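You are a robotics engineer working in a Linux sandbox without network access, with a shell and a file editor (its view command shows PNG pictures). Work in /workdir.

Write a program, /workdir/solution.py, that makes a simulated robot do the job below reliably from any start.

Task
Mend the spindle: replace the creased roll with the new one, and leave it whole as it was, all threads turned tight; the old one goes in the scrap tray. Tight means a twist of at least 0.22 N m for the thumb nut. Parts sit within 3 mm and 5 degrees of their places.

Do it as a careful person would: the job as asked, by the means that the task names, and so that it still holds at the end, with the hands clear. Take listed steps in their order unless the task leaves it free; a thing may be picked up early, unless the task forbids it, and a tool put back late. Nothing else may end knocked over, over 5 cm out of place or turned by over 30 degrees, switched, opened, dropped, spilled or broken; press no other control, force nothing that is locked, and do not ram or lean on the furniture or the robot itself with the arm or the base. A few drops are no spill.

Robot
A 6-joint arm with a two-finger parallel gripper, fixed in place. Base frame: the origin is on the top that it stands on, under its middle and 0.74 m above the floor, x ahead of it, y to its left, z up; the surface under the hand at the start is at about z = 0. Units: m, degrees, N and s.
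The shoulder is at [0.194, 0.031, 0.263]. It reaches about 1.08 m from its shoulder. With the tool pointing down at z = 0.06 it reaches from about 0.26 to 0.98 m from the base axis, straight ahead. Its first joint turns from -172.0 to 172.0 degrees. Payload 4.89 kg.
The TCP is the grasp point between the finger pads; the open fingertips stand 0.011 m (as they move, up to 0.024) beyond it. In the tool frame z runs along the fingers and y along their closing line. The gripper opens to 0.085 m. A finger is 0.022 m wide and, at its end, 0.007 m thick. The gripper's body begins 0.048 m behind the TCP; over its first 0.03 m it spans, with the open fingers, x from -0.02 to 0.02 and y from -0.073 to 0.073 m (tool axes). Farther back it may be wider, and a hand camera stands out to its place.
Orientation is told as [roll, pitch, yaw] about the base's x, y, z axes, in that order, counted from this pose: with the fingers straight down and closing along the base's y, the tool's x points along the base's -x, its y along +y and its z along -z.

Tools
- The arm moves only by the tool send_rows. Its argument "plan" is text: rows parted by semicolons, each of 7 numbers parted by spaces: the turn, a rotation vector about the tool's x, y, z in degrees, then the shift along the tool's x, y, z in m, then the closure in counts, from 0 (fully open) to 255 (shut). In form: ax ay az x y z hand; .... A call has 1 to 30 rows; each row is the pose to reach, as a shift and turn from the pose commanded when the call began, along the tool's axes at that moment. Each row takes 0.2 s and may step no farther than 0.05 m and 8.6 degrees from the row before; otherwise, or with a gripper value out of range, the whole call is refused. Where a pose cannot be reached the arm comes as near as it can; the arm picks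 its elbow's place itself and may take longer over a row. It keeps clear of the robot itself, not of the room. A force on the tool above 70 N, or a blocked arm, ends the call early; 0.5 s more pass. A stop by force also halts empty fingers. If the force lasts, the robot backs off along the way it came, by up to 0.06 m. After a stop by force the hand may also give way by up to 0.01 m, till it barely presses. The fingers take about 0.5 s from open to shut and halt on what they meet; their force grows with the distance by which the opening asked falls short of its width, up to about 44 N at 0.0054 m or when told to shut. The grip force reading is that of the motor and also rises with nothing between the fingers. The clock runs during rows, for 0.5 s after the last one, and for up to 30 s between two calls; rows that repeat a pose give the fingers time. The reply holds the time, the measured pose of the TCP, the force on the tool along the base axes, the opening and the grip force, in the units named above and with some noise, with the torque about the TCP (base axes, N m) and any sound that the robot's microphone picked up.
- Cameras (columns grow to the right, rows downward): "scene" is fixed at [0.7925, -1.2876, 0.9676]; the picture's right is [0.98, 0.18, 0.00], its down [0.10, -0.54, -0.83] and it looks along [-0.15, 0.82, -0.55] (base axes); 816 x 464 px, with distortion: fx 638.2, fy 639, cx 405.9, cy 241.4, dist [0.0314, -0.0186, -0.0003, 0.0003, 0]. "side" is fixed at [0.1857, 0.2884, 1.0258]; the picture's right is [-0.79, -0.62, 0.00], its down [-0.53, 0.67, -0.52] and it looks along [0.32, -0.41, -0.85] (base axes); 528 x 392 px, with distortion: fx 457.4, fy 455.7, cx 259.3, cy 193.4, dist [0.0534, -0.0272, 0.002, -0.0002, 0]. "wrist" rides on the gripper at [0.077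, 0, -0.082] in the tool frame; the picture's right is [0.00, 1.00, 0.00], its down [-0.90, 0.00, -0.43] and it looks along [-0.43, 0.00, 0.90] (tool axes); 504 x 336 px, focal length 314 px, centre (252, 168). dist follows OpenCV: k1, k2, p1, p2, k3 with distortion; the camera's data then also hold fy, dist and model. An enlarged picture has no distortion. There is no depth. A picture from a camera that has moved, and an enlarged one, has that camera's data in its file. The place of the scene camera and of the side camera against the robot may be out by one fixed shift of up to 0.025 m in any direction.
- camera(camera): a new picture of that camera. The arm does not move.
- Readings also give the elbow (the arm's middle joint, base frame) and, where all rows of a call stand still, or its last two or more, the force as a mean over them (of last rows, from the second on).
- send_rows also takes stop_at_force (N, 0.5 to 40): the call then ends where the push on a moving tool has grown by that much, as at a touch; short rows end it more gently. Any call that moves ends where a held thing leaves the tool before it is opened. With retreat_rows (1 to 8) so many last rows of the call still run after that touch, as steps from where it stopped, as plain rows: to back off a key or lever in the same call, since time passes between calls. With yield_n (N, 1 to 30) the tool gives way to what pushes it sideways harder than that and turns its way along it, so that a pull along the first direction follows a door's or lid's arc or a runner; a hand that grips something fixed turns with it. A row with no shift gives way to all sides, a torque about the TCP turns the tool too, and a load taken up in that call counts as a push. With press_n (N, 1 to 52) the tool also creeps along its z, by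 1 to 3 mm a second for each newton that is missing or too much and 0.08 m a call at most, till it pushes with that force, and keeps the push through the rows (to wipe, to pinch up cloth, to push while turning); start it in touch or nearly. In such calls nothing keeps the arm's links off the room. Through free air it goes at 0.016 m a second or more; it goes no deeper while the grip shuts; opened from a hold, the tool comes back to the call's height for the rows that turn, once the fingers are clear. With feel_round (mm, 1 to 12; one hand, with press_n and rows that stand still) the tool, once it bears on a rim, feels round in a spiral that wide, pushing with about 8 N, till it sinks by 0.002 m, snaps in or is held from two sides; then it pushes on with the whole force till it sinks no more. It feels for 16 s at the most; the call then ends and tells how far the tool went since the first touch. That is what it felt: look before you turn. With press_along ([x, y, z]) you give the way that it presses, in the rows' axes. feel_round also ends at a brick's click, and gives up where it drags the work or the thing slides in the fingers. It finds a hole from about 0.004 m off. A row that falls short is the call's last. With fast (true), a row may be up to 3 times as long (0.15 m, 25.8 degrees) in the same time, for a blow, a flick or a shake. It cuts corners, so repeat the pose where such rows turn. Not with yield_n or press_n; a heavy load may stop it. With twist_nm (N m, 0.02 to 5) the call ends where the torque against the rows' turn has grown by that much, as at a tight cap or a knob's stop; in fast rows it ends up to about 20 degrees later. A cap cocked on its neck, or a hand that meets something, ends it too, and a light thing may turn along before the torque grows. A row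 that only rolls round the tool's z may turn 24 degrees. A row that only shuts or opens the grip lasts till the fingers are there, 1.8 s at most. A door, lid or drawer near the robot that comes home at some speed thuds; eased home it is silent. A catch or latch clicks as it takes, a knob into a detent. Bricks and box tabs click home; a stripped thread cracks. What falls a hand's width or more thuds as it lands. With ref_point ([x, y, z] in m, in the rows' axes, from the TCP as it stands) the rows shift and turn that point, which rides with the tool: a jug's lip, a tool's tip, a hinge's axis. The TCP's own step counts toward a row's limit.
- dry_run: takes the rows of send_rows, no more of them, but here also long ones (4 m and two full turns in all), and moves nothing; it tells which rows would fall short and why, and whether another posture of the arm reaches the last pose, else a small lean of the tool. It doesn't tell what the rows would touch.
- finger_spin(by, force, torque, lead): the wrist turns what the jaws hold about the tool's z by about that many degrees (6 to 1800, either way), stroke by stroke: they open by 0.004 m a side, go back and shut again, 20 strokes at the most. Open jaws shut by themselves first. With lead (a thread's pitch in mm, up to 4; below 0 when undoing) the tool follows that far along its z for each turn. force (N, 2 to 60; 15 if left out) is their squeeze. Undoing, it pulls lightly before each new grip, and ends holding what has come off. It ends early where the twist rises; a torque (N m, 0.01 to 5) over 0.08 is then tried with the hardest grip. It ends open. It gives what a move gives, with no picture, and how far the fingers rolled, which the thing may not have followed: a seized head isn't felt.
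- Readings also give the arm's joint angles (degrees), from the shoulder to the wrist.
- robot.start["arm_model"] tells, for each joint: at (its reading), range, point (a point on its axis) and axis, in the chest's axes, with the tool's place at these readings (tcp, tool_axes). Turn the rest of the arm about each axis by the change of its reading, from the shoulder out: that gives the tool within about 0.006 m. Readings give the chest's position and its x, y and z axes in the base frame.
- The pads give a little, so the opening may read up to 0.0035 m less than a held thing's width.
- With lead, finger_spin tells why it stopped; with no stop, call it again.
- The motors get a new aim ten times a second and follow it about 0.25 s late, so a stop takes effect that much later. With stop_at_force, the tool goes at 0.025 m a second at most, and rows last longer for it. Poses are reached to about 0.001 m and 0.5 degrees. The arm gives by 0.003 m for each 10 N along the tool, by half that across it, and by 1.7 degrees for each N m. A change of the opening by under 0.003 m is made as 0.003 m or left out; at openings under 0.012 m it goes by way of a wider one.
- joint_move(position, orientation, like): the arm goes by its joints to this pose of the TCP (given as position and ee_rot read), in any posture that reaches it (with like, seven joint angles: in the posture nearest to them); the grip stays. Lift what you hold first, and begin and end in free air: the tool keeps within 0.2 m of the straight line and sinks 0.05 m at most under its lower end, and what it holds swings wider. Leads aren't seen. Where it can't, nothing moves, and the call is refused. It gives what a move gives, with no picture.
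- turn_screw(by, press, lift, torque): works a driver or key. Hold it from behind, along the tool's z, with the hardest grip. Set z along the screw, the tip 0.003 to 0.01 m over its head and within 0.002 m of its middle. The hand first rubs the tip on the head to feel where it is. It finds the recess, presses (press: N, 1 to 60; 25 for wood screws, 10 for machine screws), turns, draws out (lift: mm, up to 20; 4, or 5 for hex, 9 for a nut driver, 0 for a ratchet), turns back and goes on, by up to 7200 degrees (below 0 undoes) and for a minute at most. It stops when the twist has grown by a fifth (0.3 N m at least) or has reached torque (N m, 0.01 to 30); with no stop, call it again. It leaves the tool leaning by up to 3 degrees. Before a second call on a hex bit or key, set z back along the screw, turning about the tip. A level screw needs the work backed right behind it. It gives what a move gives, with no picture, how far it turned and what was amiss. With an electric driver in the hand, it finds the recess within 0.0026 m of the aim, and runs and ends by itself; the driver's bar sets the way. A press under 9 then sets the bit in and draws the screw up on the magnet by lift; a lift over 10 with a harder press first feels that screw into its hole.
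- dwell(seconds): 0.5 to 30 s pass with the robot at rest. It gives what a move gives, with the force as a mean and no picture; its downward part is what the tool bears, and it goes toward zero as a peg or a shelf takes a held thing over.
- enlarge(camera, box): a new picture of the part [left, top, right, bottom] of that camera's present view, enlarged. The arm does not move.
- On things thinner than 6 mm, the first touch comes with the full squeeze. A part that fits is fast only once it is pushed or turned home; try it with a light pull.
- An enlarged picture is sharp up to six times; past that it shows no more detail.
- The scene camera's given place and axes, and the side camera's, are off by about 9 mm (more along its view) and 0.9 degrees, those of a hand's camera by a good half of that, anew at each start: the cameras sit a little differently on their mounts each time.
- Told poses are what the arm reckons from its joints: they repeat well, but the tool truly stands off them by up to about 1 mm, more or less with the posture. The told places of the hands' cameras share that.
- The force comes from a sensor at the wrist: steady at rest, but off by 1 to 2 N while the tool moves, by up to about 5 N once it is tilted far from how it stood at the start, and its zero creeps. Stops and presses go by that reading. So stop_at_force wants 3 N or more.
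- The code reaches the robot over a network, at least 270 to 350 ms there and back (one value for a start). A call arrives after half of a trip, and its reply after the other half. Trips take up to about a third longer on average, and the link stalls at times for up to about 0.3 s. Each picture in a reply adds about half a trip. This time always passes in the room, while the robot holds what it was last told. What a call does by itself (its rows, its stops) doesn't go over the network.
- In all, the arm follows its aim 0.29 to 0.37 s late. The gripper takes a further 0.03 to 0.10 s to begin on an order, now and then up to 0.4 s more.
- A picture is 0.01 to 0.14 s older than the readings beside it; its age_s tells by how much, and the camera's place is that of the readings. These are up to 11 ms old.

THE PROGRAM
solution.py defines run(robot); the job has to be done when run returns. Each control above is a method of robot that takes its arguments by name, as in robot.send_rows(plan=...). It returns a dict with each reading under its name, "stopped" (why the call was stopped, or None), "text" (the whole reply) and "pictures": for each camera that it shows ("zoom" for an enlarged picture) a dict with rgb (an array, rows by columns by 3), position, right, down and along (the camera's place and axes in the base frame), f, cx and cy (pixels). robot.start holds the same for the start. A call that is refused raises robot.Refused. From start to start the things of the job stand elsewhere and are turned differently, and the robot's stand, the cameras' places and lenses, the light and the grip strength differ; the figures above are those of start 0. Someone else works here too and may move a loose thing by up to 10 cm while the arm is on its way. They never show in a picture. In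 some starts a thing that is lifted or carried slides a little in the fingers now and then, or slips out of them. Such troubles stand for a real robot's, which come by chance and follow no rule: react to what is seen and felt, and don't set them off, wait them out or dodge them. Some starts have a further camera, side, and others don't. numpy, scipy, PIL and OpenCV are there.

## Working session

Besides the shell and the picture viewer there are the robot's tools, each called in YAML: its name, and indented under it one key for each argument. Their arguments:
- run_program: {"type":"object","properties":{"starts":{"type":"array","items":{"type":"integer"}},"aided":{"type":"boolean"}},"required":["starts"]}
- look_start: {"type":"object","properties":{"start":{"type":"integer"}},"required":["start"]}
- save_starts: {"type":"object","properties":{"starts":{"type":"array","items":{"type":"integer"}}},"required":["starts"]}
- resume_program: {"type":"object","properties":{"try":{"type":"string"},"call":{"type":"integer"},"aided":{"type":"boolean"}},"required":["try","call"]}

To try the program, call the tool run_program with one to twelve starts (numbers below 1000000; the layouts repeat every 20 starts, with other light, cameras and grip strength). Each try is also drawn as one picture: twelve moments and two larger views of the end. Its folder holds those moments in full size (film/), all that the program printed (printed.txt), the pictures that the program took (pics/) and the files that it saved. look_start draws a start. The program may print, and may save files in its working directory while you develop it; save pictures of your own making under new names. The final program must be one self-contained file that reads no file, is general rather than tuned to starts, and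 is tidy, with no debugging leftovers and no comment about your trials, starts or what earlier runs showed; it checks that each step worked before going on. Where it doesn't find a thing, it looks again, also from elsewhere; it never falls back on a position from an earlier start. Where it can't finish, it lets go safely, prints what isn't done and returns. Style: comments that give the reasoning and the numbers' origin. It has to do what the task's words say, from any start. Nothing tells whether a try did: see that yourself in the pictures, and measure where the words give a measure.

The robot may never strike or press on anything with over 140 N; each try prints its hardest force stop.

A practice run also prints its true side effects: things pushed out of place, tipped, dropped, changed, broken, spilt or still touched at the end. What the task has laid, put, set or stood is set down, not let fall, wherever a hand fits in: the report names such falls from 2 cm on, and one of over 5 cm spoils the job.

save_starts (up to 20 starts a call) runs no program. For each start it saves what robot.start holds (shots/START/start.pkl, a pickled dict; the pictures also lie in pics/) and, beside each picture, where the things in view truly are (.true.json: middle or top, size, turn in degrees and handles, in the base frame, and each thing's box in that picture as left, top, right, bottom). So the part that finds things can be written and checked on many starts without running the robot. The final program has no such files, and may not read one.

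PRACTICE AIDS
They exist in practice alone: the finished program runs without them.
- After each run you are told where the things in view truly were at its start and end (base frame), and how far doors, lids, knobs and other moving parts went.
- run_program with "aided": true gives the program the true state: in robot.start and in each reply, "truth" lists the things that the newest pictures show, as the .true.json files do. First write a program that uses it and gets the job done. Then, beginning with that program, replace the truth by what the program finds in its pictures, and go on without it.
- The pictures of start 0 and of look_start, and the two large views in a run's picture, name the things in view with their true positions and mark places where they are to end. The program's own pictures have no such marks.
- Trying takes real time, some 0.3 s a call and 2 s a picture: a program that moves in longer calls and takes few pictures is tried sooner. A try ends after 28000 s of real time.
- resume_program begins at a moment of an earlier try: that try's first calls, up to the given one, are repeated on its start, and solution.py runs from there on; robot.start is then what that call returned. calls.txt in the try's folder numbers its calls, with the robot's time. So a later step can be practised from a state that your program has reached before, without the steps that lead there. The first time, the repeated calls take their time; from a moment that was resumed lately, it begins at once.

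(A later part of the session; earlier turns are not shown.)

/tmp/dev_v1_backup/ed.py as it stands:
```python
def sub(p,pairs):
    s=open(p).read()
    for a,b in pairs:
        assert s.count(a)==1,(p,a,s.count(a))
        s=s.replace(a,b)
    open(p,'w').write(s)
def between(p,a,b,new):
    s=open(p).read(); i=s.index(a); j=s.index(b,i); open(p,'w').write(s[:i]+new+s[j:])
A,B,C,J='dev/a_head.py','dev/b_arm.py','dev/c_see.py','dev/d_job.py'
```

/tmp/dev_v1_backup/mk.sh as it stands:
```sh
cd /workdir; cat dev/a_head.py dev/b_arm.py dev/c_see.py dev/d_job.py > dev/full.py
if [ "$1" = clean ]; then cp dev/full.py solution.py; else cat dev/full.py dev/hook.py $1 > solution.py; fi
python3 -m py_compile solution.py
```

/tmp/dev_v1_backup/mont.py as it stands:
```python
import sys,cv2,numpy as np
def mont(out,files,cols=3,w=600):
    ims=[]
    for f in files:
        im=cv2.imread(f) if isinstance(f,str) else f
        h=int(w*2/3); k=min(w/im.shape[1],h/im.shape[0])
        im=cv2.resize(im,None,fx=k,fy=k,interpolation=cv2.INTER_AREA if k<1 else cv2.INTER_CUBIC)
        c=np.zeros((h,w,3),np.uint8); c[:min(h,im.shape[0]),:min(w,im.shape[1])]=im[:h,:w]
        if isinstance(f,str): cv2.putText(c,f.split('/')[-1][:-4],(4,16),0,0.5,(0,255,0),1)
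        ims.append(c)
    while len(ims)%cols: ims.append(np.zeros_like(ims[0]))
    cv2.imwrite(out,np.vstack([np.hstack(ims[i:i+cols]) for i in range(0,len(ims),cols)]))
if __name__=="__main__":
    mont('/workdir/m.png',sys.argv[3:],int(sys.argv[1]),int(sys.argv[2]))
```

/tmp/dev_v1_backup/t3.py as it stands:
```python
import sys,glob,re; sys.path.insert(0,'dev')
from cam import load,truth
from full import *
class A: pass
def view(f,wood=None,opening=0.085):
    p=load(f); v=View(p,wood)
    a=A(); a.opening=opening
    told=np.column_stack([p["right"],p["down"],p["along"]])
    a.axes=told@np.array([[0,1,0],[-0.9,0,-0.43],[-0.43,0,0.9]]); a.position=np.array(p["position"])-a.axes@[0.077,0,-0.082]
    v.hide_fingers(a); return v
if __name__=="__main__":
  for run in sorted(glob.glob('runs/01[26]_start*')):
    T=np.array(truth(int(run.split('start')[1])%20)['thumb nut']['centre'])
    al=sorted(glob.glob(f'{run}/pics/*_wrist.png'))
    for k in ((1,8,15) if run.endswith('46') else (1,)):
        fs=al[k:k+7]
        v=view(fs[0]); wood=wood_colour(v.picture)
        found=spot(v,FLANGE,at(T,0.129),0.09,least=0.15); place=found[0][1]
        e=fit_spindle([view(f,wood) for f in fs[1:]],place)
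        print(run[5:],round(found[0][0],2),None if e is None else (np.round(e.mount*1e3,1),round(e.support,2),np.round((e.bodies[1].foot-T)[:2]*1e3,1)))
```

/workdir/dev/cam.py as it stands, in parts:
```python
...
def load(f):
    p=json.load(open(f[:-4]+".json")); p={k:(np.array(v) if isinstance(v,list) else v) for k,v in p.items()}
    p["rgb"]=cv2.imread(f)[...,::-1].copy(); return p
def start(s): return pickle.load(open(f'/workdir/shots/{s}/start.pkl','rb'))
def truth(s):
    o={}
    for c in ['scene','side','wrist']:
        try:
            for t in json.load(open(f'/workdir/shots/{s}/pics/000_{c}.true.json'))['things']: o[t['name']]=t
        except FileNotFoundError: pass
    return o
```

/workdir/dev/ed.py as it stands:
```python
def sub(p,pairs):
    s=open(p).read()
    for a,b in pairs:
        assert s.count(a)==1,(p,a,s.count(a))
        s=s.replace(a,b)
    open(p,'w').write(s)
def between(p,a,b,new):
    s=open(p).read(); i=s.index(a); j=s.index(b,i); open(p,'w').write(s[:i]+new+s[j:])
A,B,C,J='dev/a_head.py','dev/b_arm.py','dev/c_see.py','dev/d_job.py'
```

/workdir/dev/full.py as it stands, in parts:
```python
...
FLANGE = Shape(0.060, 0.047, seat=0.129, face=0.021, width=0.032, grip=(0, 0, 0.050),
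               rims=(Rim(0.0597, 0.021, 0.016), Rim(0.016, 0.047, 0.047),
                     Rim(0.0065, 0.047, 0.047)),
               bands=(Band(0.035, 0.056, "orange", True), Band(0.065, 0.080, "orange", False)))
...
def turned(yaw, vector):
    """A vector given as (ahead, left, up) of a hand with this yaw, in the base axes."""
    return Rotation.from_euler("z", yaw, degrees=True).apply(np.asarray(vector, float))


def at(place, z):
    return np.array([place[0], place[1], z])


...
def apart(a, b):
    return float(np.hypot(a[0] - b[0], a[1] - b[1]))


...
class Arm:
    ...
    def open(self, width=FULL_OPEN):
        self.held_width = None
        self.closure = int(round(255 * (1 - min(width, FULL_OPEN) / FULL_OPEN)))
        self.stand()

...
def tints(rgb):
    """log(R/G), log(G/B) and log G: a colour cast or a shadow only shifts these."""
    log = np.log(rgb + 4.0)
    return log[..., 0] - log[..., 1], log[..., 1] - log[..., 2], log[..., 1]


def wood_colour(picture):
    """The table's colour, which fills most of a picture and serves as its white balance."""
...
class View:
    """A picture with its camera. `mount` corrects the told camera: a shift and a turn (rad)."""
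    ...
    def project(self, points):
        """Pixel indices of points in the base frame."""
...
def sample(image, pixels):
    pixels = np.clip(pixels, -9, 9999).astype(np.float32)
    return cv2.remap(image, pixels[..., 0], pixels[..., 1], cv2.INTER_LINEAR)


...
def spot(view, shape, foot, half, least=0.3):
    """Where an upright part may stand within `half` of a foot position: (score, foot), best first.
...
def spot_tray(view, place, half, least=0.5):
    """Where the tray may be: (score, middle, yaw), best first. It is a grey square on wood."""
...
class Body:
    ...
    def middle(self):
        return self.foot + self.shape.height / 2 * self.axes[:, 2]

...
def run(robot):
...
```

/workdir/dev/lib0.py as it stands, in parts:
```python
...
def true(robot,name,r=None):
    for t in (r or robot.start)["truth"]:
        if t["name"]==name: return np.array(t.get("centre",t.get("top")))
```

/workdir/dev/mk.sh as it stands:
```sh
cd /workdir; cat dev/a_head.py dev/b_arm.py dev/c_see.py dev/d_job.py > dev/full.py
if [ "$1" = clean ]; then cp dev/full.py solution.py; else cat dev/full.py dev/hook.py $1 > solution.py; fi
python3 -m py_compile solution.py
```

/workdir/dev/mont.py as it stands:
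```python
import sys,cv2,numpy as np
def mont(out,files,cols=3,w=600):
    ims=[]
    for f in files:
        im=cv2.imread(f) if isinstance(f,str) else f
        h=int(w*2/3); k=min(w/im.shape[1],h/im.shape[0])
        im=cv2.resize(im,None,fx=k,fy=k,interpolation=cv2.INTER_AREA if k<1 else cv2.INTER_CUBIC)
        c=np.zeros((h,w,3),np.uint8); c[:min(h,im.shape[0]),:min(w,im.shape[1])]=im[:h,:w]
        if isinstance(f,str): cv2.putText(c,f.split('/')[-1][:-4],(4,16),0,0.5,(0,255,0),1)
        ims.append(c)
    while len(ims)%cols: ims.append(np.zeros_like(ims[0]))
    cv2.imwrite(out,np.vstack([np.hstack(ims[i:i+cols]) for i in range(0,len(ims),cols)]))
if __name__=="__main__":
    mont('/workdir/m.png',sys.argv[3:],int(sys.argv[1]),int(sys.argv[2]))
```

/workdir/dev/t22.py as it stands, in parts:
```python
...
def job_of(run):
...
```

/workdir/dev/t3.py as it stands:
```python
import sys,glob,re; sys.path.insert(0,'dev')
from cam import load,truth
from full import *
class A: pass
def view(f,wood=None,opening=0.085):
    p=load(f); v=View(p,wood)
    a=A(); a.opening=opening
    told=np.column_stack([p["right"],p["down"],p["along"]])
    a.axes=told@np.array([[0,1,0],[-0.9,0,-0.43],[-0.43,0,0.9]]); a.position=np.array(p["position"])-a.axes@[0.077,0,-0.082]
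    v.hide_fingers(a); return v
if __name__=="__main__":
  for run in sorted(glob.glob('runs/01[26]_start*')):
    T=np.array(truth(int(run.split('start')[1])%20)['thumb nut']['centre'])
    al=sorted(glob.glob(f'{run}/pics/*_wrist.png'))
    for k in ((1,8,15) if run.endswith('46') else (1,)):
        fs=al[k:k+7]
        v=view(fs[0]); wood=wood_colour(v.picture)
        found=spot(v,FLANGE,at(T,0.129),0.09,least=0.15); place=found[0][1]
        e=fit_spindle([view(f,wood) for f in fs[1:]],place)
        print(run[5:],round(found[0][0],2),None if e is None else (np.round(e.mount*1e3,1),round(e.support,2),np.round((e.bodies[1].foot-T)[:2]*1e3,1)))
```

save_starts:
  starts: [1019,1020,1021,1022,1023,1024,1025,1026,1027,1028,1029,1030,1031,1032,1033,1034,1035,1036,1037,1038]

```text
shots/1019: start.pkl, pics/000_scene.true.json, pics/000_wrist.true.json, pics/000_side.true.json
shots/1020: start.pkl, pics/000_scene.true.json, pics/000_wrist.true.json, pics/000_side.true.json
shots/1021: start.pkl, pics/000_scene.true.json, pics/000_wrist.true.json, pics/000_side.true.json
shots/1022: start.pkl, pics/000_scene.true.json, pics/000_wrist.true.json, pics/000_side.true.json
shots/1023: start.pkl, pics/000_scene.true.json, pics/000_wrist.true.json, pics/000_side.true.json
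shots/1024: start.pkl, pics/000_scene.true.json, pics/000_wrist.true.json, pics/000_side.true.json
shots/1025: start.pkl, pics/000_scene.true.json, pics/000_wrist.true.json, pics/000_side.true.json
shots/1026: start.pkl, pics/000_scene.true.json, pics/000_wrist.true.json, pics/000_side.true.json
shots/1027: start.pkl, pics/000_scene.true.json, pics/000_wrist.true.json, pics/000_side.true.json
shots/1028: start.pkl, pics/000_scene.true.json, pics/000_wrist.true.json, pics/000_side.true.json
shots/1029: start.pkl, pics/000_scene.true.json, pics/000_wrist.true.json, pics/000_side.true.json
shots/1030: start.pkl, pics/000_scene.true.json, pics/000_wrist.true.json, pics/000_side.true.json
shots/1031: start.pkl, pics/000_scene.true.json, pics/000_wrist.true.json, pics/000_side.true.json
shots/1032: start.pkl, pics/000_scene.true.json, pics/000_wrist.true.json, pics/000_side.true.json
shots/1033: start.pkl, pics/000_scene.true.json, pics/000_wrist.true.json, pics/000_side.true.json
shots/1034: start.pkl, pics/000_scene.true.json, pics/000_wrist.true.json, pics/000_side.true.json
shots/1035: start.pkl, pics/000_scene.true.json, pics/000_wrist.true.json, pics/000_side.true.json
shots/1036: start.pkl, pics/000_scene.true.json, pics/000_wrist.true.json, pics/000_side.true.json
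shots/1037: start.pkl, pics/000_scene.true.json, pics/000_wrist.true.json, pics/000_side.true.json
shots/1038: start.pkl, pics/000_scene.true.json, pics/000_wrist.true.json, pics/000_side.true.json
```

save_starts:
  starts: [1039,1040,1041,1042,1043,1044,1045,1046,1047,1048,1049,1050,1051,1052,1053,1054,1055,1056,1057,93]

```text
shots/1039: start.pkl, pics/000_scene.true.json, pics/000_wrist.true.json, pics/000_side.true.json
shots/1040: start.pkl, pics/000_scene.true.json, pics/000_wrist.true.json, pics/000_side.true.json
shots/1041: start.pkl, pics/000_scene.true.json, pics/000_wrist.true.json, pics/000_side.true.json
shots/1042: start.pkl, pics/000_scene.true.json, pics/000_wrist.true.json, pics/000_side.true.json
shots/1043: start.pkl, pics/000_scene.true.json, pics/000_wrist.true.json, pics/000_side.true.json
shots/1044: start.pkl, pics/000_scene.true.json, pics/000_wrist.true.json, pics/000_side.true.json
shots/1045: start.pkl, pics/000_scene.true.json, pics/000_wrist.true.json, pics/000_side.true.json
shots/1046: start.pkl, pics/000_scene.true.json, pics/000_wrist.true.json, pics/000_side.true.json
shots/1047: start.pkl, pics/000_scene.true.json, pics/000_wrist.true.json, pics/000_side.true.json
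shots/1048: start.pkl, pics/000_scene.true.json, pics/000_wrist.true.json, pics/000_side.true.json
shots/1049: start.pkl, pics/000_scene.true.json, pics/000_wrist.true.json, pics/000_side.true.json
shots/1050: start.pkl, pics/000_scene.true.json, pics/000_wrist.true.json, pics/000_side.true.json
shots/1051: start.pkl, pics/000_scene.true.json, pics/000_wrist.true.json, pics/000_side.true.json
shots/1052: start.pkl, pics/000_scene.true.json, pics/000_wrist.true.json, pics/000_side.true.json
shots/1053: start.pkl, pics/000_scene.true.json, pics/000_wrist.true.json, pics/000_side.true.json
shots/1054: start.pkl, pics/000_scene.true.json, pics/000_wrist.true.json, pics/000_side.true.json
shots/1055: start.pkl, pics/000_scene.true.json, pics/000_wrist.true.json, pics/000_side.true.json
shots/1056: start.pkl, pics/000_scene.true.json, pics/000_wrist.true.json, pics/000_side.true.json
shots/1057: start.pkl, pics/000_scene.true.json, pics/000_wrist.true.json, pics/000_side.true.json
shots/93: start.pkl, pics/000_scene.true.json, pics/000_wrist.true.json, pics/000_side.true.json
```

```bash
cd /workdir && cat > dev/t35.py <<'E'
import sys,glob,json,pickle,os; sys.path.insert(0,'/workdir/dev')
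from t22 import *
def truths(d):
    T={}
    for f in glob.glob(d+'/pics/*.true.json'):
        x=json.load(open(f))
        for t in (x if isinstance(x,list) else x['things']): T[t['name']]=t
    return T
def samples():
    for d in sorted(glob.glob('shots/*'),key=lambda s:int(s[6:])):
        st=pickle.load(open(d+'/start.pkl','rb')); T=truths(d)
        for cam,p in st['pictures'].items(): yield d[6:],cam,p,T
def true_wood(p,T):
    v=View(p,np.array([150.,130,100])); ax=np.array(T['upper flange']['centre'])
    pts=np.array([at(ax,0)+turned(a,[r,0,0]) for a in range(0,360,3) for r in np.arange(0.12,0.26,0.01)])
    px=v.project(pts[None]); ok=sample(v.seen,px)[0]>0.99
    if ok.sum()<150: return None
    return np.median(sample(cv2.blur(v.rgb,(3,3)),px)[0][ok],axis=0)
if __name__=="__main__":
    R={}
    for s,cam,p,T in samples():
        w=true_wood(p,T)
        if w is None: continue
        a=np.array(tints(w)); b=np.array(tints(wood_colour(p))); R.setdefault(cam,[]).append((*a,int(s)))
        if np.abs(a-b)[:2].max()>0.035: print(s,cam,np.round(a,2),np.round(b,2))
    for cam,v in R.items():
        v=np.array(v); print(cam,len(v))
        for k in range(3): print('  ',np.round(np.percentile(v[:,k],[0,5,25,50,75,95,100]),2),v[v[:,k].argsort()[[0,1,-2,-1]],3])
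E
python3 dev/t35.py
```

```text
2 side [0.18 0.14 4.89] [0.11 0.14 5.11]
12 side [0.07 0.09 5.02] [0.11 0.15 5.07]
154 wrist [-0.06  0.05  5.11] [0.12 0.18 4.34]
1005 scene [0.04 0.06 4.93] [0.09 0.14 4.54]
1005 side [-0.16  0.27  4.51] [0.06 0.06 5.08]
1009 scene [0.36 0.39 4.82] [0.16 0.21 5.1 ]
1015 side [0.15 0.14 5.01] [0.12 0.13 5.11]
1020 wrist [0.18 0.16 4.91] [0.13 0.15 5.06]
1022 scene [0.18 0.2  5.01] [0.09 0.11 4.91]
1024 wrist [0.15 0.15 4.85] [0.1  0.14 4.98]
1031 side [0.23 0.12 4.92] [0.1  0.11 5.17]
1036 wrist [0.08 0.07 4.93] [0.1  0.11 5.  ]
1047 wrist [0.1  0.14 5.3 ] [0.05 0.08 5.26]
1051 wrist [0.19 0.19 5.08] [0.09 0.11 5.18]
1056 scene [0.21 0.21 4.89] [0.18 0.24 5.02]
1056 side [0.19 0.14 4.76] [0.13 0.19 4.95]
scene 80
   [0.04 0.09 0.11 0.13 0.15 0.19 0.36] [1005. 1051. 1056. 1009.]
   [0.06 0.11 0.14 0.16 0.19 0.22 0.39] [1005. 1012. 1011. 1009.]
   [4.81 4.86 4.93 5.01 5.07 5.14 5.22] [1053. 1009.   18. 1032.]
wrist 80
   [-0.06  0.08  0.1   0.12  0.14  0.18  0.2 ] [ 154. 1005. 1051. 1056.]
   [0.05 0.08 0.13 0.15 0.18 0.2  0.23] [ 154. 1036. 1011. 1018.]
   [4.76 4.82 4.95 5.03 5.11 5.22 5.3 ] [   7. 1018. 1006. 1047.]
side 80
   [-0.16  0.09  0.11  0.13  0.15  0.18  0.23] [1005.    7. 1056. 1031.]
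   [0.09 0.11 0.14 0.16 0.19 0.22 0.27] [  12.    7. 1029. 1005.]
   [4.51 4.8  4.93 5.   5.06 5.12 5.25] [1005. 1056. 1043. 1028.]
```

```bash
cd /workdir && python3 - <<'E'
import sys; sys.path.insert(0,'dev')
from ed import *
between(C,'def wood_colour(','class View:','''def wood_colour(picture):
    """The table's colour, which serves as a camera's white balance.

    Whatever the cast, the table is the warmest large surface in an overview: flanges and rolls
    are warmer, but fill less than a tenth of it. The guess is then drawn to its cluster's middle.
    """
    rgb = cv2.blur(picture["rgb"].astype(np.float32), (5, 5))[::3, ::3].reshape(-1, 3)
    rgb = rgb[rgb[:, 1] >= 0.5 * np.median(rgb[:, 1])]      # dark pixels have no steady tint
    red, yellow, _ = tints(rgb)
    wood = np.argsort(red + yellow)[int(0.78 * len(rgb)):int(0.9 * len(rgb))]
    for _ in range(4):
        off = np.hypot(red - np.median(red[wood]), yellow - np.median(yellow[wood]))
        wood = off < off.min() + 0.05
    return np.median(rgb[wood], axis=0)


''')
E
sh dev/mk.sh clean; cat > dev/t36.py <<'E'
from t35 import *
import multiprocessing as mp
def one(x):
    s,cam,p,T=x; out=[]; rng=np.random.default_rng(int(s))
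    for k in range(3):
        g=np.exp(rng.uniform(-0.27,0.27,3)*[1,0,1]*(k>0)); g/=g.mean()
        q=dict(p,rgb=np.clip(p['rgb']*g,0,255).astype(np.uint8))
        w=true_wood(q,T)
        a=np.array(tints(w)); b=np.array(tints(wood_colour(q)))
        v=View(q); f=spot(v,FLANGE,at((0,0),FLANGE.seat),0.95,0.2)[:2]
        hit=any(apart(pl,T['upper flange']['centre'])<0.07 for _,pl in f)
        out.append((s,cam,k,np.abs(a-b)[:2].max(),hit,float(v.colours['wood'].mean()),np.round(a,2),np.round(b,2)))
    return out
with mp.Pool(2) as P: R=sum(P.map(one,list(samples())),[])
for cam in ('scene','side','wrist'):
    for syn in (0,1):
        r=[x for x in R if x[1]==cam and (x[2]>0)==syn]
        print(cam,syn,len(r),'err',np.round(np.percentile([x[3] for x in r],[50,95,100]),3),'hit',round(np.mean([x[4] for x in r]),2),'wood share',np.round(np.percentile([x[5] for x in r],[0,5,50]),2))
for x in [x for x in R if x[3]>0.06][:14]: print(*x[:3],*x[6:])
S={x[0] for x in R}
print('no hit at all',[(s,k) for s in S for k in range(3) if not any(x[4] for x in R if x[0]==s and x[2]==k)])
E
python3 dev/t36.py
```

```text
scene 0 80 err [0.014 0.03  0.203] hit 1.0 wood share [0.17 0.23 0.3 ]
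scene 1 160 err [0.014 0.031 0.202] hit 1.0 wood share [0.18 0.23 0.3 ]
side 0 80 err [0.015 0.059 0.224] hit 0.98 wood share [0.2  0.23 0.33]
side 1 160 err [0.014 0.058 0.227] hit 0.98 wood share [0.2  0.23 0.33]
wrist 0 80 err [0.01  0.032 0.052] hit 0.76 wood share [0.22 0.28 0.56]
wrist 1 160 err [0.01  0.03  0.052] hit 0.76 wood share [0.23 0.29 0.56]
2 side 0 [0.18 0.14 4.89] [0.11 0.14 5.11]
2 side 1 [-0.03  0.02  4.91] [-0.1   0.02  5.13]
2 side 2 [0.02 0.26 4.98] [-0.05  0.26  5.2 ]
1005 side 0 [-0.16  0.27  4.51] [0.06 0.06 5.08]
1005 side 1 [-0.09  0.03  4.39] [ 0.13 -0.19  4.97]
1005 side 2 [-0.34  0.16  4.52] [-0.12 -0.05  5.1 ]
1009 scene 0 [0.36 0.39 4.82] [0.16 0.21 5.1 ]
1009 scene 1 [0.25 0.34 4.83] [0.05 0.15 5.11]
1009 scene 2 [0.4  0.64 4.88] [0.19 0.46 5.16]
1031 side 0 [0.23 0.12 4.92] [0.1  0.11 5.17]
1031 side 1 [0.32 0.01 4.84] [0.19 0.   5.1 ]
1031 side 2 [-0.01 -0.06  4.92] [-0.14 -0.07  5.17]
no hit at all []
```

```bash
cd /workdir && python3 dev/mont.py 3 400 shots/1005/pics/000_side.png shots/1009/pics/000_scene.png shots/1031/pics/000_side.png shots/154/pics/000_wrist.png shots/154/pics/000_scene.png shots/1047/pics/000_wrist.png
```

```text
(no output)
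```

View /workdir/m.png

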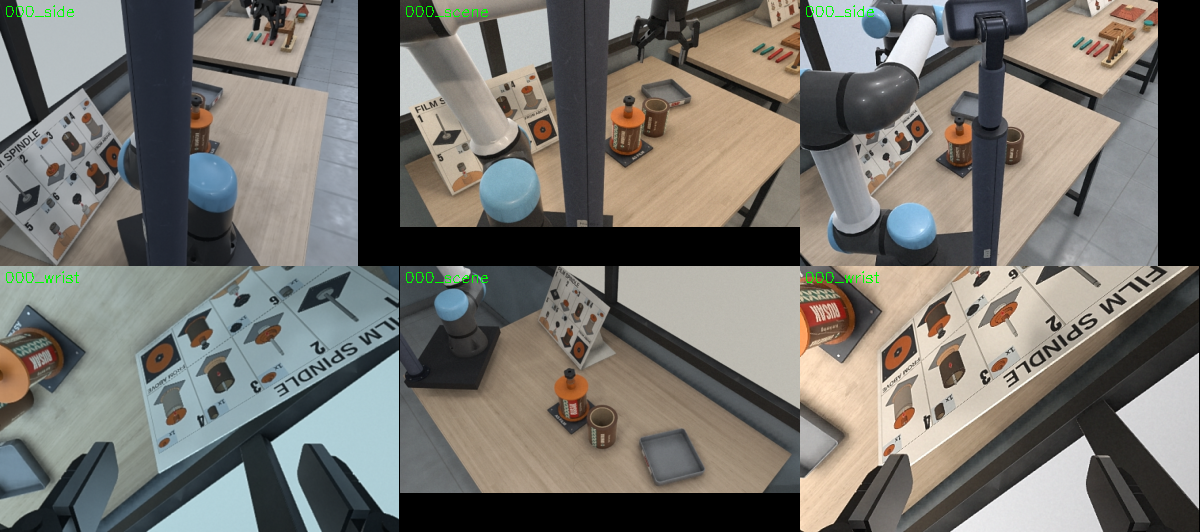

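```bash
cd /workdir && cat > dev/t37.py <<'E'
import sys; sys.path.insert(0,'/workdir/dev')
import t3,t22,cam
from t22 import *
import multiprocessing as mp
def one(run):
    n=int(run.split('start')[1]); T=cam.truth(n%20); rng=np.random.default_rng(n); out=run[4:]
    for k in range(3):
        g=np.exp(rng.choice([-0.2,0.2],3)*[1,0,1]*(k>0)); g/=g.mean()
        def ld(f):
            p=cam.load(f); return dict(p,rgb=np.clip(p['rgb']*g,0,255).astype(np.uint8))
        t3.load=t22.load=ld
        try:
            j,v=job_of(run)
            sc=max(h[0] for w in v for h in spot_tray(w,j.tray,0.05))
            out+=f" | {apart(j.axis,T['thumb nut']['centre'])*1e3:.1f} {apart(j.new.foot,T['new roll']['centre'])*1e3:.0f} {apart(j.tray,T['film scrap']['top'])*1e3:.0f} s{sc:.2f} b{(j.bare>0.05).sum()}"
        except Exception as e: out+=f" | FAIL {np.round(g,2)} {e!r}"[:70]
    return out
with mp.Pool(2) as P:
    for o in P.imap(one,[r[5:] for r in sorted(glob.glob('runs/05[15]_*'))]): print(o,flush=True)
E
timeout 570 python3 dev/t37.py
```

```text
start126 | 0.5 3 10 s0.75 b4061 | 0.5 3 10 s0.75 b4055 | 0.5 3 10 s0.75 b4055
start136 | 0.1 1 7 s0.83 b3507 | 0.1 1 7 s0.83 b3522 | 0.1 1 7 s0.83 b3522
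start137 | 0.8 1 4 s0.82 b4447 | 0.8 1 4 s0.82 b4444 | 0.7 1 4 s0.82 b4445
start138 | 1.2 2 7 s0.74 b4234 | 1.2 2 7 s0.74 b4255 | 1.2 2 7 s0.74 b4255
start139 | 1.0 2 4 s0.79 b4303 | 0.9 3 4 s0.79 b4293 | 1.0 2 4 s0.78 b4315
start140 | 0.8 3 14 s0.77 b3830 | 0.8 3 14 s0.77 b3779 | 0.8 3 14 s0.77 b3853
start141 | 0.2 2 7 s0.80 b4067 | 0.2 2 7 s0.80 b4060 | 0.2 2 7 s0.80 b4060
start142 | 0.5 2 10 s0.80 b3859 | 0.4 2 10 s0.79 b3855 | 0.4 2 4 s0.79 b3855
start143 | 0.2 1 2 s0.76 b4158 | 0.2 1 5 s0.75 b4122 | 0.2 1 5 s0.75 b4122
start144 | 0.5 1 8 s0.79 b4367 | 0.5 1 8 s0.78 b4354 | 0.5 1 8 s0.78 b4354
start145 | 0.7 1 9 s0.83 b4372 | 0.7 1 9 s0.83 b4376 | 0.7 1 9 s0.83 b4381
start146 | 0.3 0 13 s0.76 b4179 | 0.3 0 10 s0.76 b4189 | 0.3 0 10 s0.76 b4189
start147 | 1.5 3 3 s0.81 b3859 | 1.5 3 3 s0.81 b3849 | 1.5 3 3 s0.81 b3900
start148 | 0.8 2 3 s0.80 b4348 | 0.8 2 3 s0.80 b4340 | 0.8 2 3 s0.80 b4340
start149 | 0.6 1 6 s0.77 b4706 | 0.6 1 6 s0.77 b4703 | 0.6 1 6 s0.77 b4692
start150 | 1.0 1 6 s0.82 b4328 | 1.0 1 6 s0.82 b4318 | 1.0 1 8 s0.82 b4317
start151 | 0.8 2 12 s0.84 b3860 | 0.8 1 12 s0.84 b3868 | 0.8 1 12 s0.84 b3868
start152 | 0.8 2 12 s0.65 b3905 | 0.8 2 12 s0.65 b3895 | 0.8 2 12 s0.65 b3905
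start153 | 0.3 1 7 s0.79 b4109 | 0.3 1 7 s0.79 b4121 | 0.3 1 7 s0.79 b4066
start154 | 1.7 2 7 s0.72 b4430 | 1.7 2 7 s0.72 b4488 | 1.7 2 7 s0.72 b4488
start155 | 1.0 0 6 s0.87 b4431 | 1.0 0 6 s0.87 b4436 | 1.0 0 6 s0.87 b4426
start156 | 1.3 2 9 s0.84 b3499 | 1.3 2 9 s0.84 b3497 | 1.3 2 9 s0.84 b3497
start157 | 1.0 1 3 s0.79 b4376 | 1.0 1 3 s0.78 b4367 | 1.0 1 3 s0.78 b4371
start158 | 0.3 1 6 s0.78 b4061 | 0.3 1 6 s0.78 b4054 | 0.3 1 6 s0.77 b4077
```

```bash
cd /workdir && cat > dev/t38.py <<'E'
import sys; sys.path.insert(0,'/workdir/dev')
import t3,t22,cam
from t22 import *
import multiprocessing as mp
rng=np.random.default_rng(0)
sat=lambda a,k:a.mean(axis=2,keepdims=True)*(1-k)+a*k
F={'dark':lambda a:a*0.5+rng.normal(0,2,a.shape),'bright':lambda a:a*1.25,'vbright':lambda a:a*1.45,'blur':lambda a:cv2.GaussianBlur(a,(0,0),1.3),'noise':lambda a:a+rng.normal(0,8,a.shape),'pale':lambda a:sat(a,0.75),'vivid':lambda a:sat(a,1.3)}
def one(run):
    n=int(run.split('start')[1]); T=cam.truth(n%20); out=run[9:]
    for k,fn in F.items():
        def ld(f):
            p=cam.load(f); return dict(p,rgb=np.clip(fn(p['rgb'].astype(np.float32)),0,255).astype(np.uint8))
        t3.load=t22.load=ld
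        try:
            j,v=job_of(run)
            sc=max(h[0] for w in v for h in spot_tray(w,j.tray,0.05))
            out+=f"|{apart(j.axis,T['thumb nut']['centre'])*1e3:.1f} {apart(j.new.foot,T['new roll']['centre'])*1e3:.0f} {apart(j.tray,T['film scrap']['top'])*1e3:.0f} {sc:.2f} {(j.bare>0.05).sum()//100}"+(f" G{j.wood[1]:.0f}" if 'bright' in k else "")
        except Exception as e: out+=f"|FAIL {k}"
    return out
print(list(F))
with mp.Pool(2) as P:
    for o in P.imap(one,[r[5:] for r in sorted(glob.glob('runs/055_*'))]): print(o,flush=True)
E
timeout 570 python3 dev/t38.py
```

```text
['dark', 'bright', 'vbright', 'blur', 'noise', 'pale', 'vivid']
147|1.5 3 3 0.81 39|1.5 3 3 0.81 38 G188|1.5 2 3 0.81 39 G213|1.5 3 3 0.82 39|1.5 3 3 0.77 37|1.5 3 3 0.81 45|1.5 3 17 0.80 37
148|0.8 2 3 0.80 43|0.8 2 3 0.81 43 G204|0.8 2 7 0.82 44 G217|0.8 2 3 0.82 43|0.8 2 3 0.77 43|0.8 2 7 0.82 45|0.8 2 3 0.78 42
149|0.6 1 6 0.77 46|0.6 1 6 0.77 47 G193|0.6 1 6 0.76 47 G216|0.6 1 6 0.78 47|0.6 1 6 0.72 46|0.6 1 7 0.77 48|0.6 1 8 0.76 45
150|1.0 1 8 0.82 43|1.0 1 6 0.82 43 G203|FAIL vbright|1.0 3 6 0.83 43|1.0 1 6 0.79 42|1.0 1 8 0.83 45|1.0 1 8 0.80 42
151|0.8 2 12 0.84 38|0.8 1 12 0.84 38 G186|0.8 2 13 0.82 42 G200|0.8 2 12 0.84 39|0.7 2 17 0.77 37|0.8 2 11 0.84 45|0.7 1 13 0.82 37
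152|0.8 2 15 0.66 39|0.8 1 12 0.65 39 G190|0.8 1 15 0.67 39 G204|0.7 1 12 0.67 39|0.8 2 12 0.61 37|0.8 2 15 0.69 42|0.8 2 12 0.62 38
153|0.3 1 7 0.79 41|0.3 1 7 0.79 41 G211|0.3 1 7 0.81 43 G217|0.4 1 7 0.80 41|0.4 1 7 0.75 40|0.3 1 7 0.79 43|0.3 1 7 0.77 39
154|1.7 2 7 0.73 44|1.7 2 7 0.71 44 G198|1.7 2 7 0.73 44 G216|1.7 2 7 0.73 44|1.7 2 7 0.66 44|1.7 3 4 0.71 48|1.7 2 7 0.70 43
155|1.0 0 6 0.87 44|1.0 0 6 0.87 44 G163|1.0 0 6 0.87 44 G189|1.0 0 6 0.88 45|1.0 0 6 0.80 44|1.0 0 6 0.90 46|1.0 0 6 0.84 43
156|1.3 2 9 0.84 34|1.3 2 10 0.85 37 G218|FAIL vbright|1.3 2 8 0.85 35|1.3 2 9 0.83 34|1.3 2 9 0.87 41|1.3 2 10 0.82 34
157|1.0 1 3 0.80 43|1.0 1 3 0.78 43 G171|1.0 1 3 0.79 43 G194|1.0 1 3 0.81 44|1.0 1 3 0.71 42|1.0 1 3 0.81 45|1.0 1 3 0.76 42
158|0.3 1 6 0.78 41|0.3 1 6 0.77 40 G191|0.3 1 6 0.78 41 G214|0.3 1 6 0.79 40|0.3 1 10 0.70 40|0.3 1 10 0.79 45|0.3 1 2 0.76 39
```

```bash
cd /workdir && awk 'length>100' solution.py; cp solution.py dev/clean_v4.py; sh dev/mk.sh
```

```text
(no output)
```

run_program:
  starts: [154,1047,1036,93]
  aided: true

```text
start 154: the program ran to its end; ended at 811 s after 242 calls; force stops 0; side effects: none; picture: runs/059_start154/film.png
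truly, at the start (base frame, m): lower flange middle [0.523, -0.255, 0.041], turned -45.0 degrees; new roll middle [0.637, -0.361, 0.06], turned 64.0 degrees; upper flange middle [0.523, -0.255, 0.153], turned -45.0 degrees; brake sleeve middle [0.523, -0.255, 0.188], turned -45.0 degrees; thumb nut middle [0.523, -0.255, 0.212], turned -45.0 degrees; creased roll middle [0.523, -0.255, 0.085], turned -45.0 degrees; film scrap top [0.872, -0.44, 0.004], turned -73.0 degrees; film spindle leaflet middle [0.482, 0.194, 0.133], turned -54.0 degrees
truly, at the end (base frame, m): lower flange middle [0.523, -0.254, 0.04], turned -45.0 degrees; new roll middle [0.523, -0.255, 0.085], turned 63.0 degrees; upper flange middle [0.523, -0.255, 0.152], turned -44.0 degrees; brake sleeve middle [0.523, -0.255, 0.188], turned -43.0 degrees; thumb nut middle [0.523, -0.255, 0.212], turned -86.0 degrees; creased roll middle [0.875, -0.438, 0.064], turned -105.0 degrees; film scrap top [0.872, -0.44, 0.004], turned -73.0 degrees
The spindle is mended; the thumb nut took 0.33 N m.

start 1047: the program ran to its end; ended at 856 s after 263 calls; force stops 0; side effects: none; picture: runs/059_start1047/film.png
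truly, at the start (base frame, m): lower flange middle [0.523, -0.255, 0.041], turned -45.0 degrees; new roll middle [0.566, -0.492, 0.06], turned -158.0 degrees; upper flange middle [0.523, -0.255, 0.153], turned -45.0 degrees; brake sleeve middle [0.523, -0.255, 0.188], turned -45.0 degrees; thumb nut middle [0.523, -0.255, 0.212], turned -45.0 degrees; creased roll middle [0.523, -0.255, 0.085], turned -45.0 degrees; film scrap top [0.808, -0.412, 0.004], turned -47.0 degrees; film spindle leaflet middle [0.544, 0.05, 0.133], turned -51.0 degrees
truly, at the end (base frame, m): lower flange middle [0.523, -0.255, 0.04], turned -46.0 degrees; new roll middle [0.522, -0.255, 0.085], turned -98.0 degrees; upper flange middle [0.523, -0.255, 0.152], turned -44.0 degrees; brake sleeve middle [0.523, -0.255, 0.188], turned -44.0 degrees; thumb nut middle [0.523, -0.255, 0.212], turned -84.0 degrees; creased roll middle [0.816, -0.413, 0.064], turned -106.0 degrees; film scrap top [0.808, -0.412, 0.004], turned -47.0 degrees; film spindle leaflet middle [0.544, 0.05, 0.133], turned -51.0 degrees
The spindle is mended; the thumb nut took 0.44 N m.

start 1036: the program ran to its end; ended at 852 s after 250 calls; force stops 0; side effects: none; picture: runs/059_start1036/film.png
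truly, at the start (base frame, m): lower flange middle [0.523, -0.113, 0.041], turned -45.0 degrees; new roll middle [0.639, -0.388, 0.06], turned -17.0 degrees; upper flange middle [0.523, -0.113, 0.153], turned -45.0 degrees; brake sleeve middle [0.523, -0.113, 0.188], turned -45.0 degrees; thumb nut middle [0.523, -0.113, 0.212], turned -45.0 degrees; creased roll middle [0.523, -0.113, 0.085], turned -45.0 degrees; film scrap top [0.752, -0.179, 0.004], turned -58.0 degrees; film spindle leaflet middle [0.55, 0.155, 0.133], turned -50.0 degrees
truly, at the end (base frame, m): lower flange middle [0.523, -0.113, 0.04], turned -45.0 degrees; new roll middle [0.522, -0.113, 0.085], turned 53.0 degrees; upper flange middle [0.523, -0.113, 0.152], turned -46.0 degrees; brake sleeve middle [0.524, -0.113, 0.188], turned -55.0 degrees; thumb nut middle [0.523, -0.113, 0.212], turned -93.0 degrees; creased roll middle [0.754, -0.181, 0.064], turned -67.0 degrees; film spindle leaflet middle [0.55, 0.155, 0.133], turned -50.0 degrees; scrap tray middle [0.752, -0.179, 0.018], turned -58.0 degrees
The spindle is mended; the thumb nut took 0.37 N m.

start 93: the program ran to its end; ended at 875 s after 260 calls; force stops 0; side effects: none; picture: runs/059_start93/film.png
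truly, at the start (base frame, m): lower flange middle [0.45, 0.19, 0.041], turned 0.0 degrees; new roll middle [0.648, 0.143, 0.06], turned 96.0 degrees; upper flange middle [0.45, 0.19, 0.153], turned 0.0 degrees; brake sleeve middle [0.45, 0.19, 0.188], turned 0.0 degrees; thumb nut middle [0.45, 0.19, 0.212], turned 0.0 degrees; creased roll middle [0.45, 0.19, 0.085], turned 0.0 degrees; film scrap top [0.799, 0.373, 0.004], turned 20.0 degrees
truly, at the end (base frame, m): lower flange middle [0.45, 0.19, 0.04], turned 1.0 degrees; new roll middle [0.449, 0.189, 0.085], turned 164.0 degrees; upper flange middle [0.45, 0.189, 0.152], turned -1.0 degrees; brake sleeve middle [0.45, 0.19, 0.188], turned -1.0 degrees; thumb nut middle [0.45, 0.19, 0.212], turned -34.0 degrees; creased roll middle [0.802, 0.378, 0.064], turned -77.0 degrees; film scrap top [0.799, 0.373, 0.004], turned 20.0 degrees
The spindle is mended; the thumb nut took 0.38 N m.
```

```bash
cd /workdir && sh dev/mk.sh clean; sh dev/T $(cd runs; ls -d 056_*) 2>&1 | grep -v -E "SLID|feel_round|fastened True|NONE" | cut -c1-150
```

```text
ls: cannot access '056_*': No such file or directory
```

```bash
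cd /workdir && cmp solution.py dev/clean_v4.py && grep -c -i -E "truth|spy|hook" solution.py; python3 - <<'E'
import ast,re
s=open('/workdir/solution.py').read(); t=ast.parse(s)
names=[n.name for n in ast.walk(t) if isinstance(n,(ast.FunctionDef,ast.ClassDef))]+[x.id for n in t.body if isinstance(n,ast.Assign) for x in ast.walk(n.targets[0]) if isinstance(x,ast.Name)]+[a.asname or a.name for n in t.body if isinstance(n,(ast.Import,ast.ImportFrom)) for a in n.names]
print('unused:',[n for n in names if len(re.findall(r'\b'+n+r'\b',s))<2])
E
sh dev/T $(cd runs; ls -d 059_*) 2>&1 | grep -v -E "SLID|feel_round|fastened True|NONE" | cut -c1-120
```

```text
0
unused: []
== 059_start1036
== 059_start1047
[141] MOVED new roll [ 0.566 -0.492  0.06 ] -> [ 0.623 -0.55   0.06 ] tilt 0 hand [0.5792, -0.4508, 0.1227]
== 059_start154
== 059_start93
[218] MOVED thumb nut [ 0.56  -0.01   0.012] -> [ 0.549 -0.021  0.012] tilt 0 hand [0.5609, -0.0075, 0.0908]
[219] MOVED thumb nut [ 0.549 -0.021  0.012] -> [ 0.515 -0.054  0.012] tilt 0 hand [0.5609, -0.0075, 0.0908]
```

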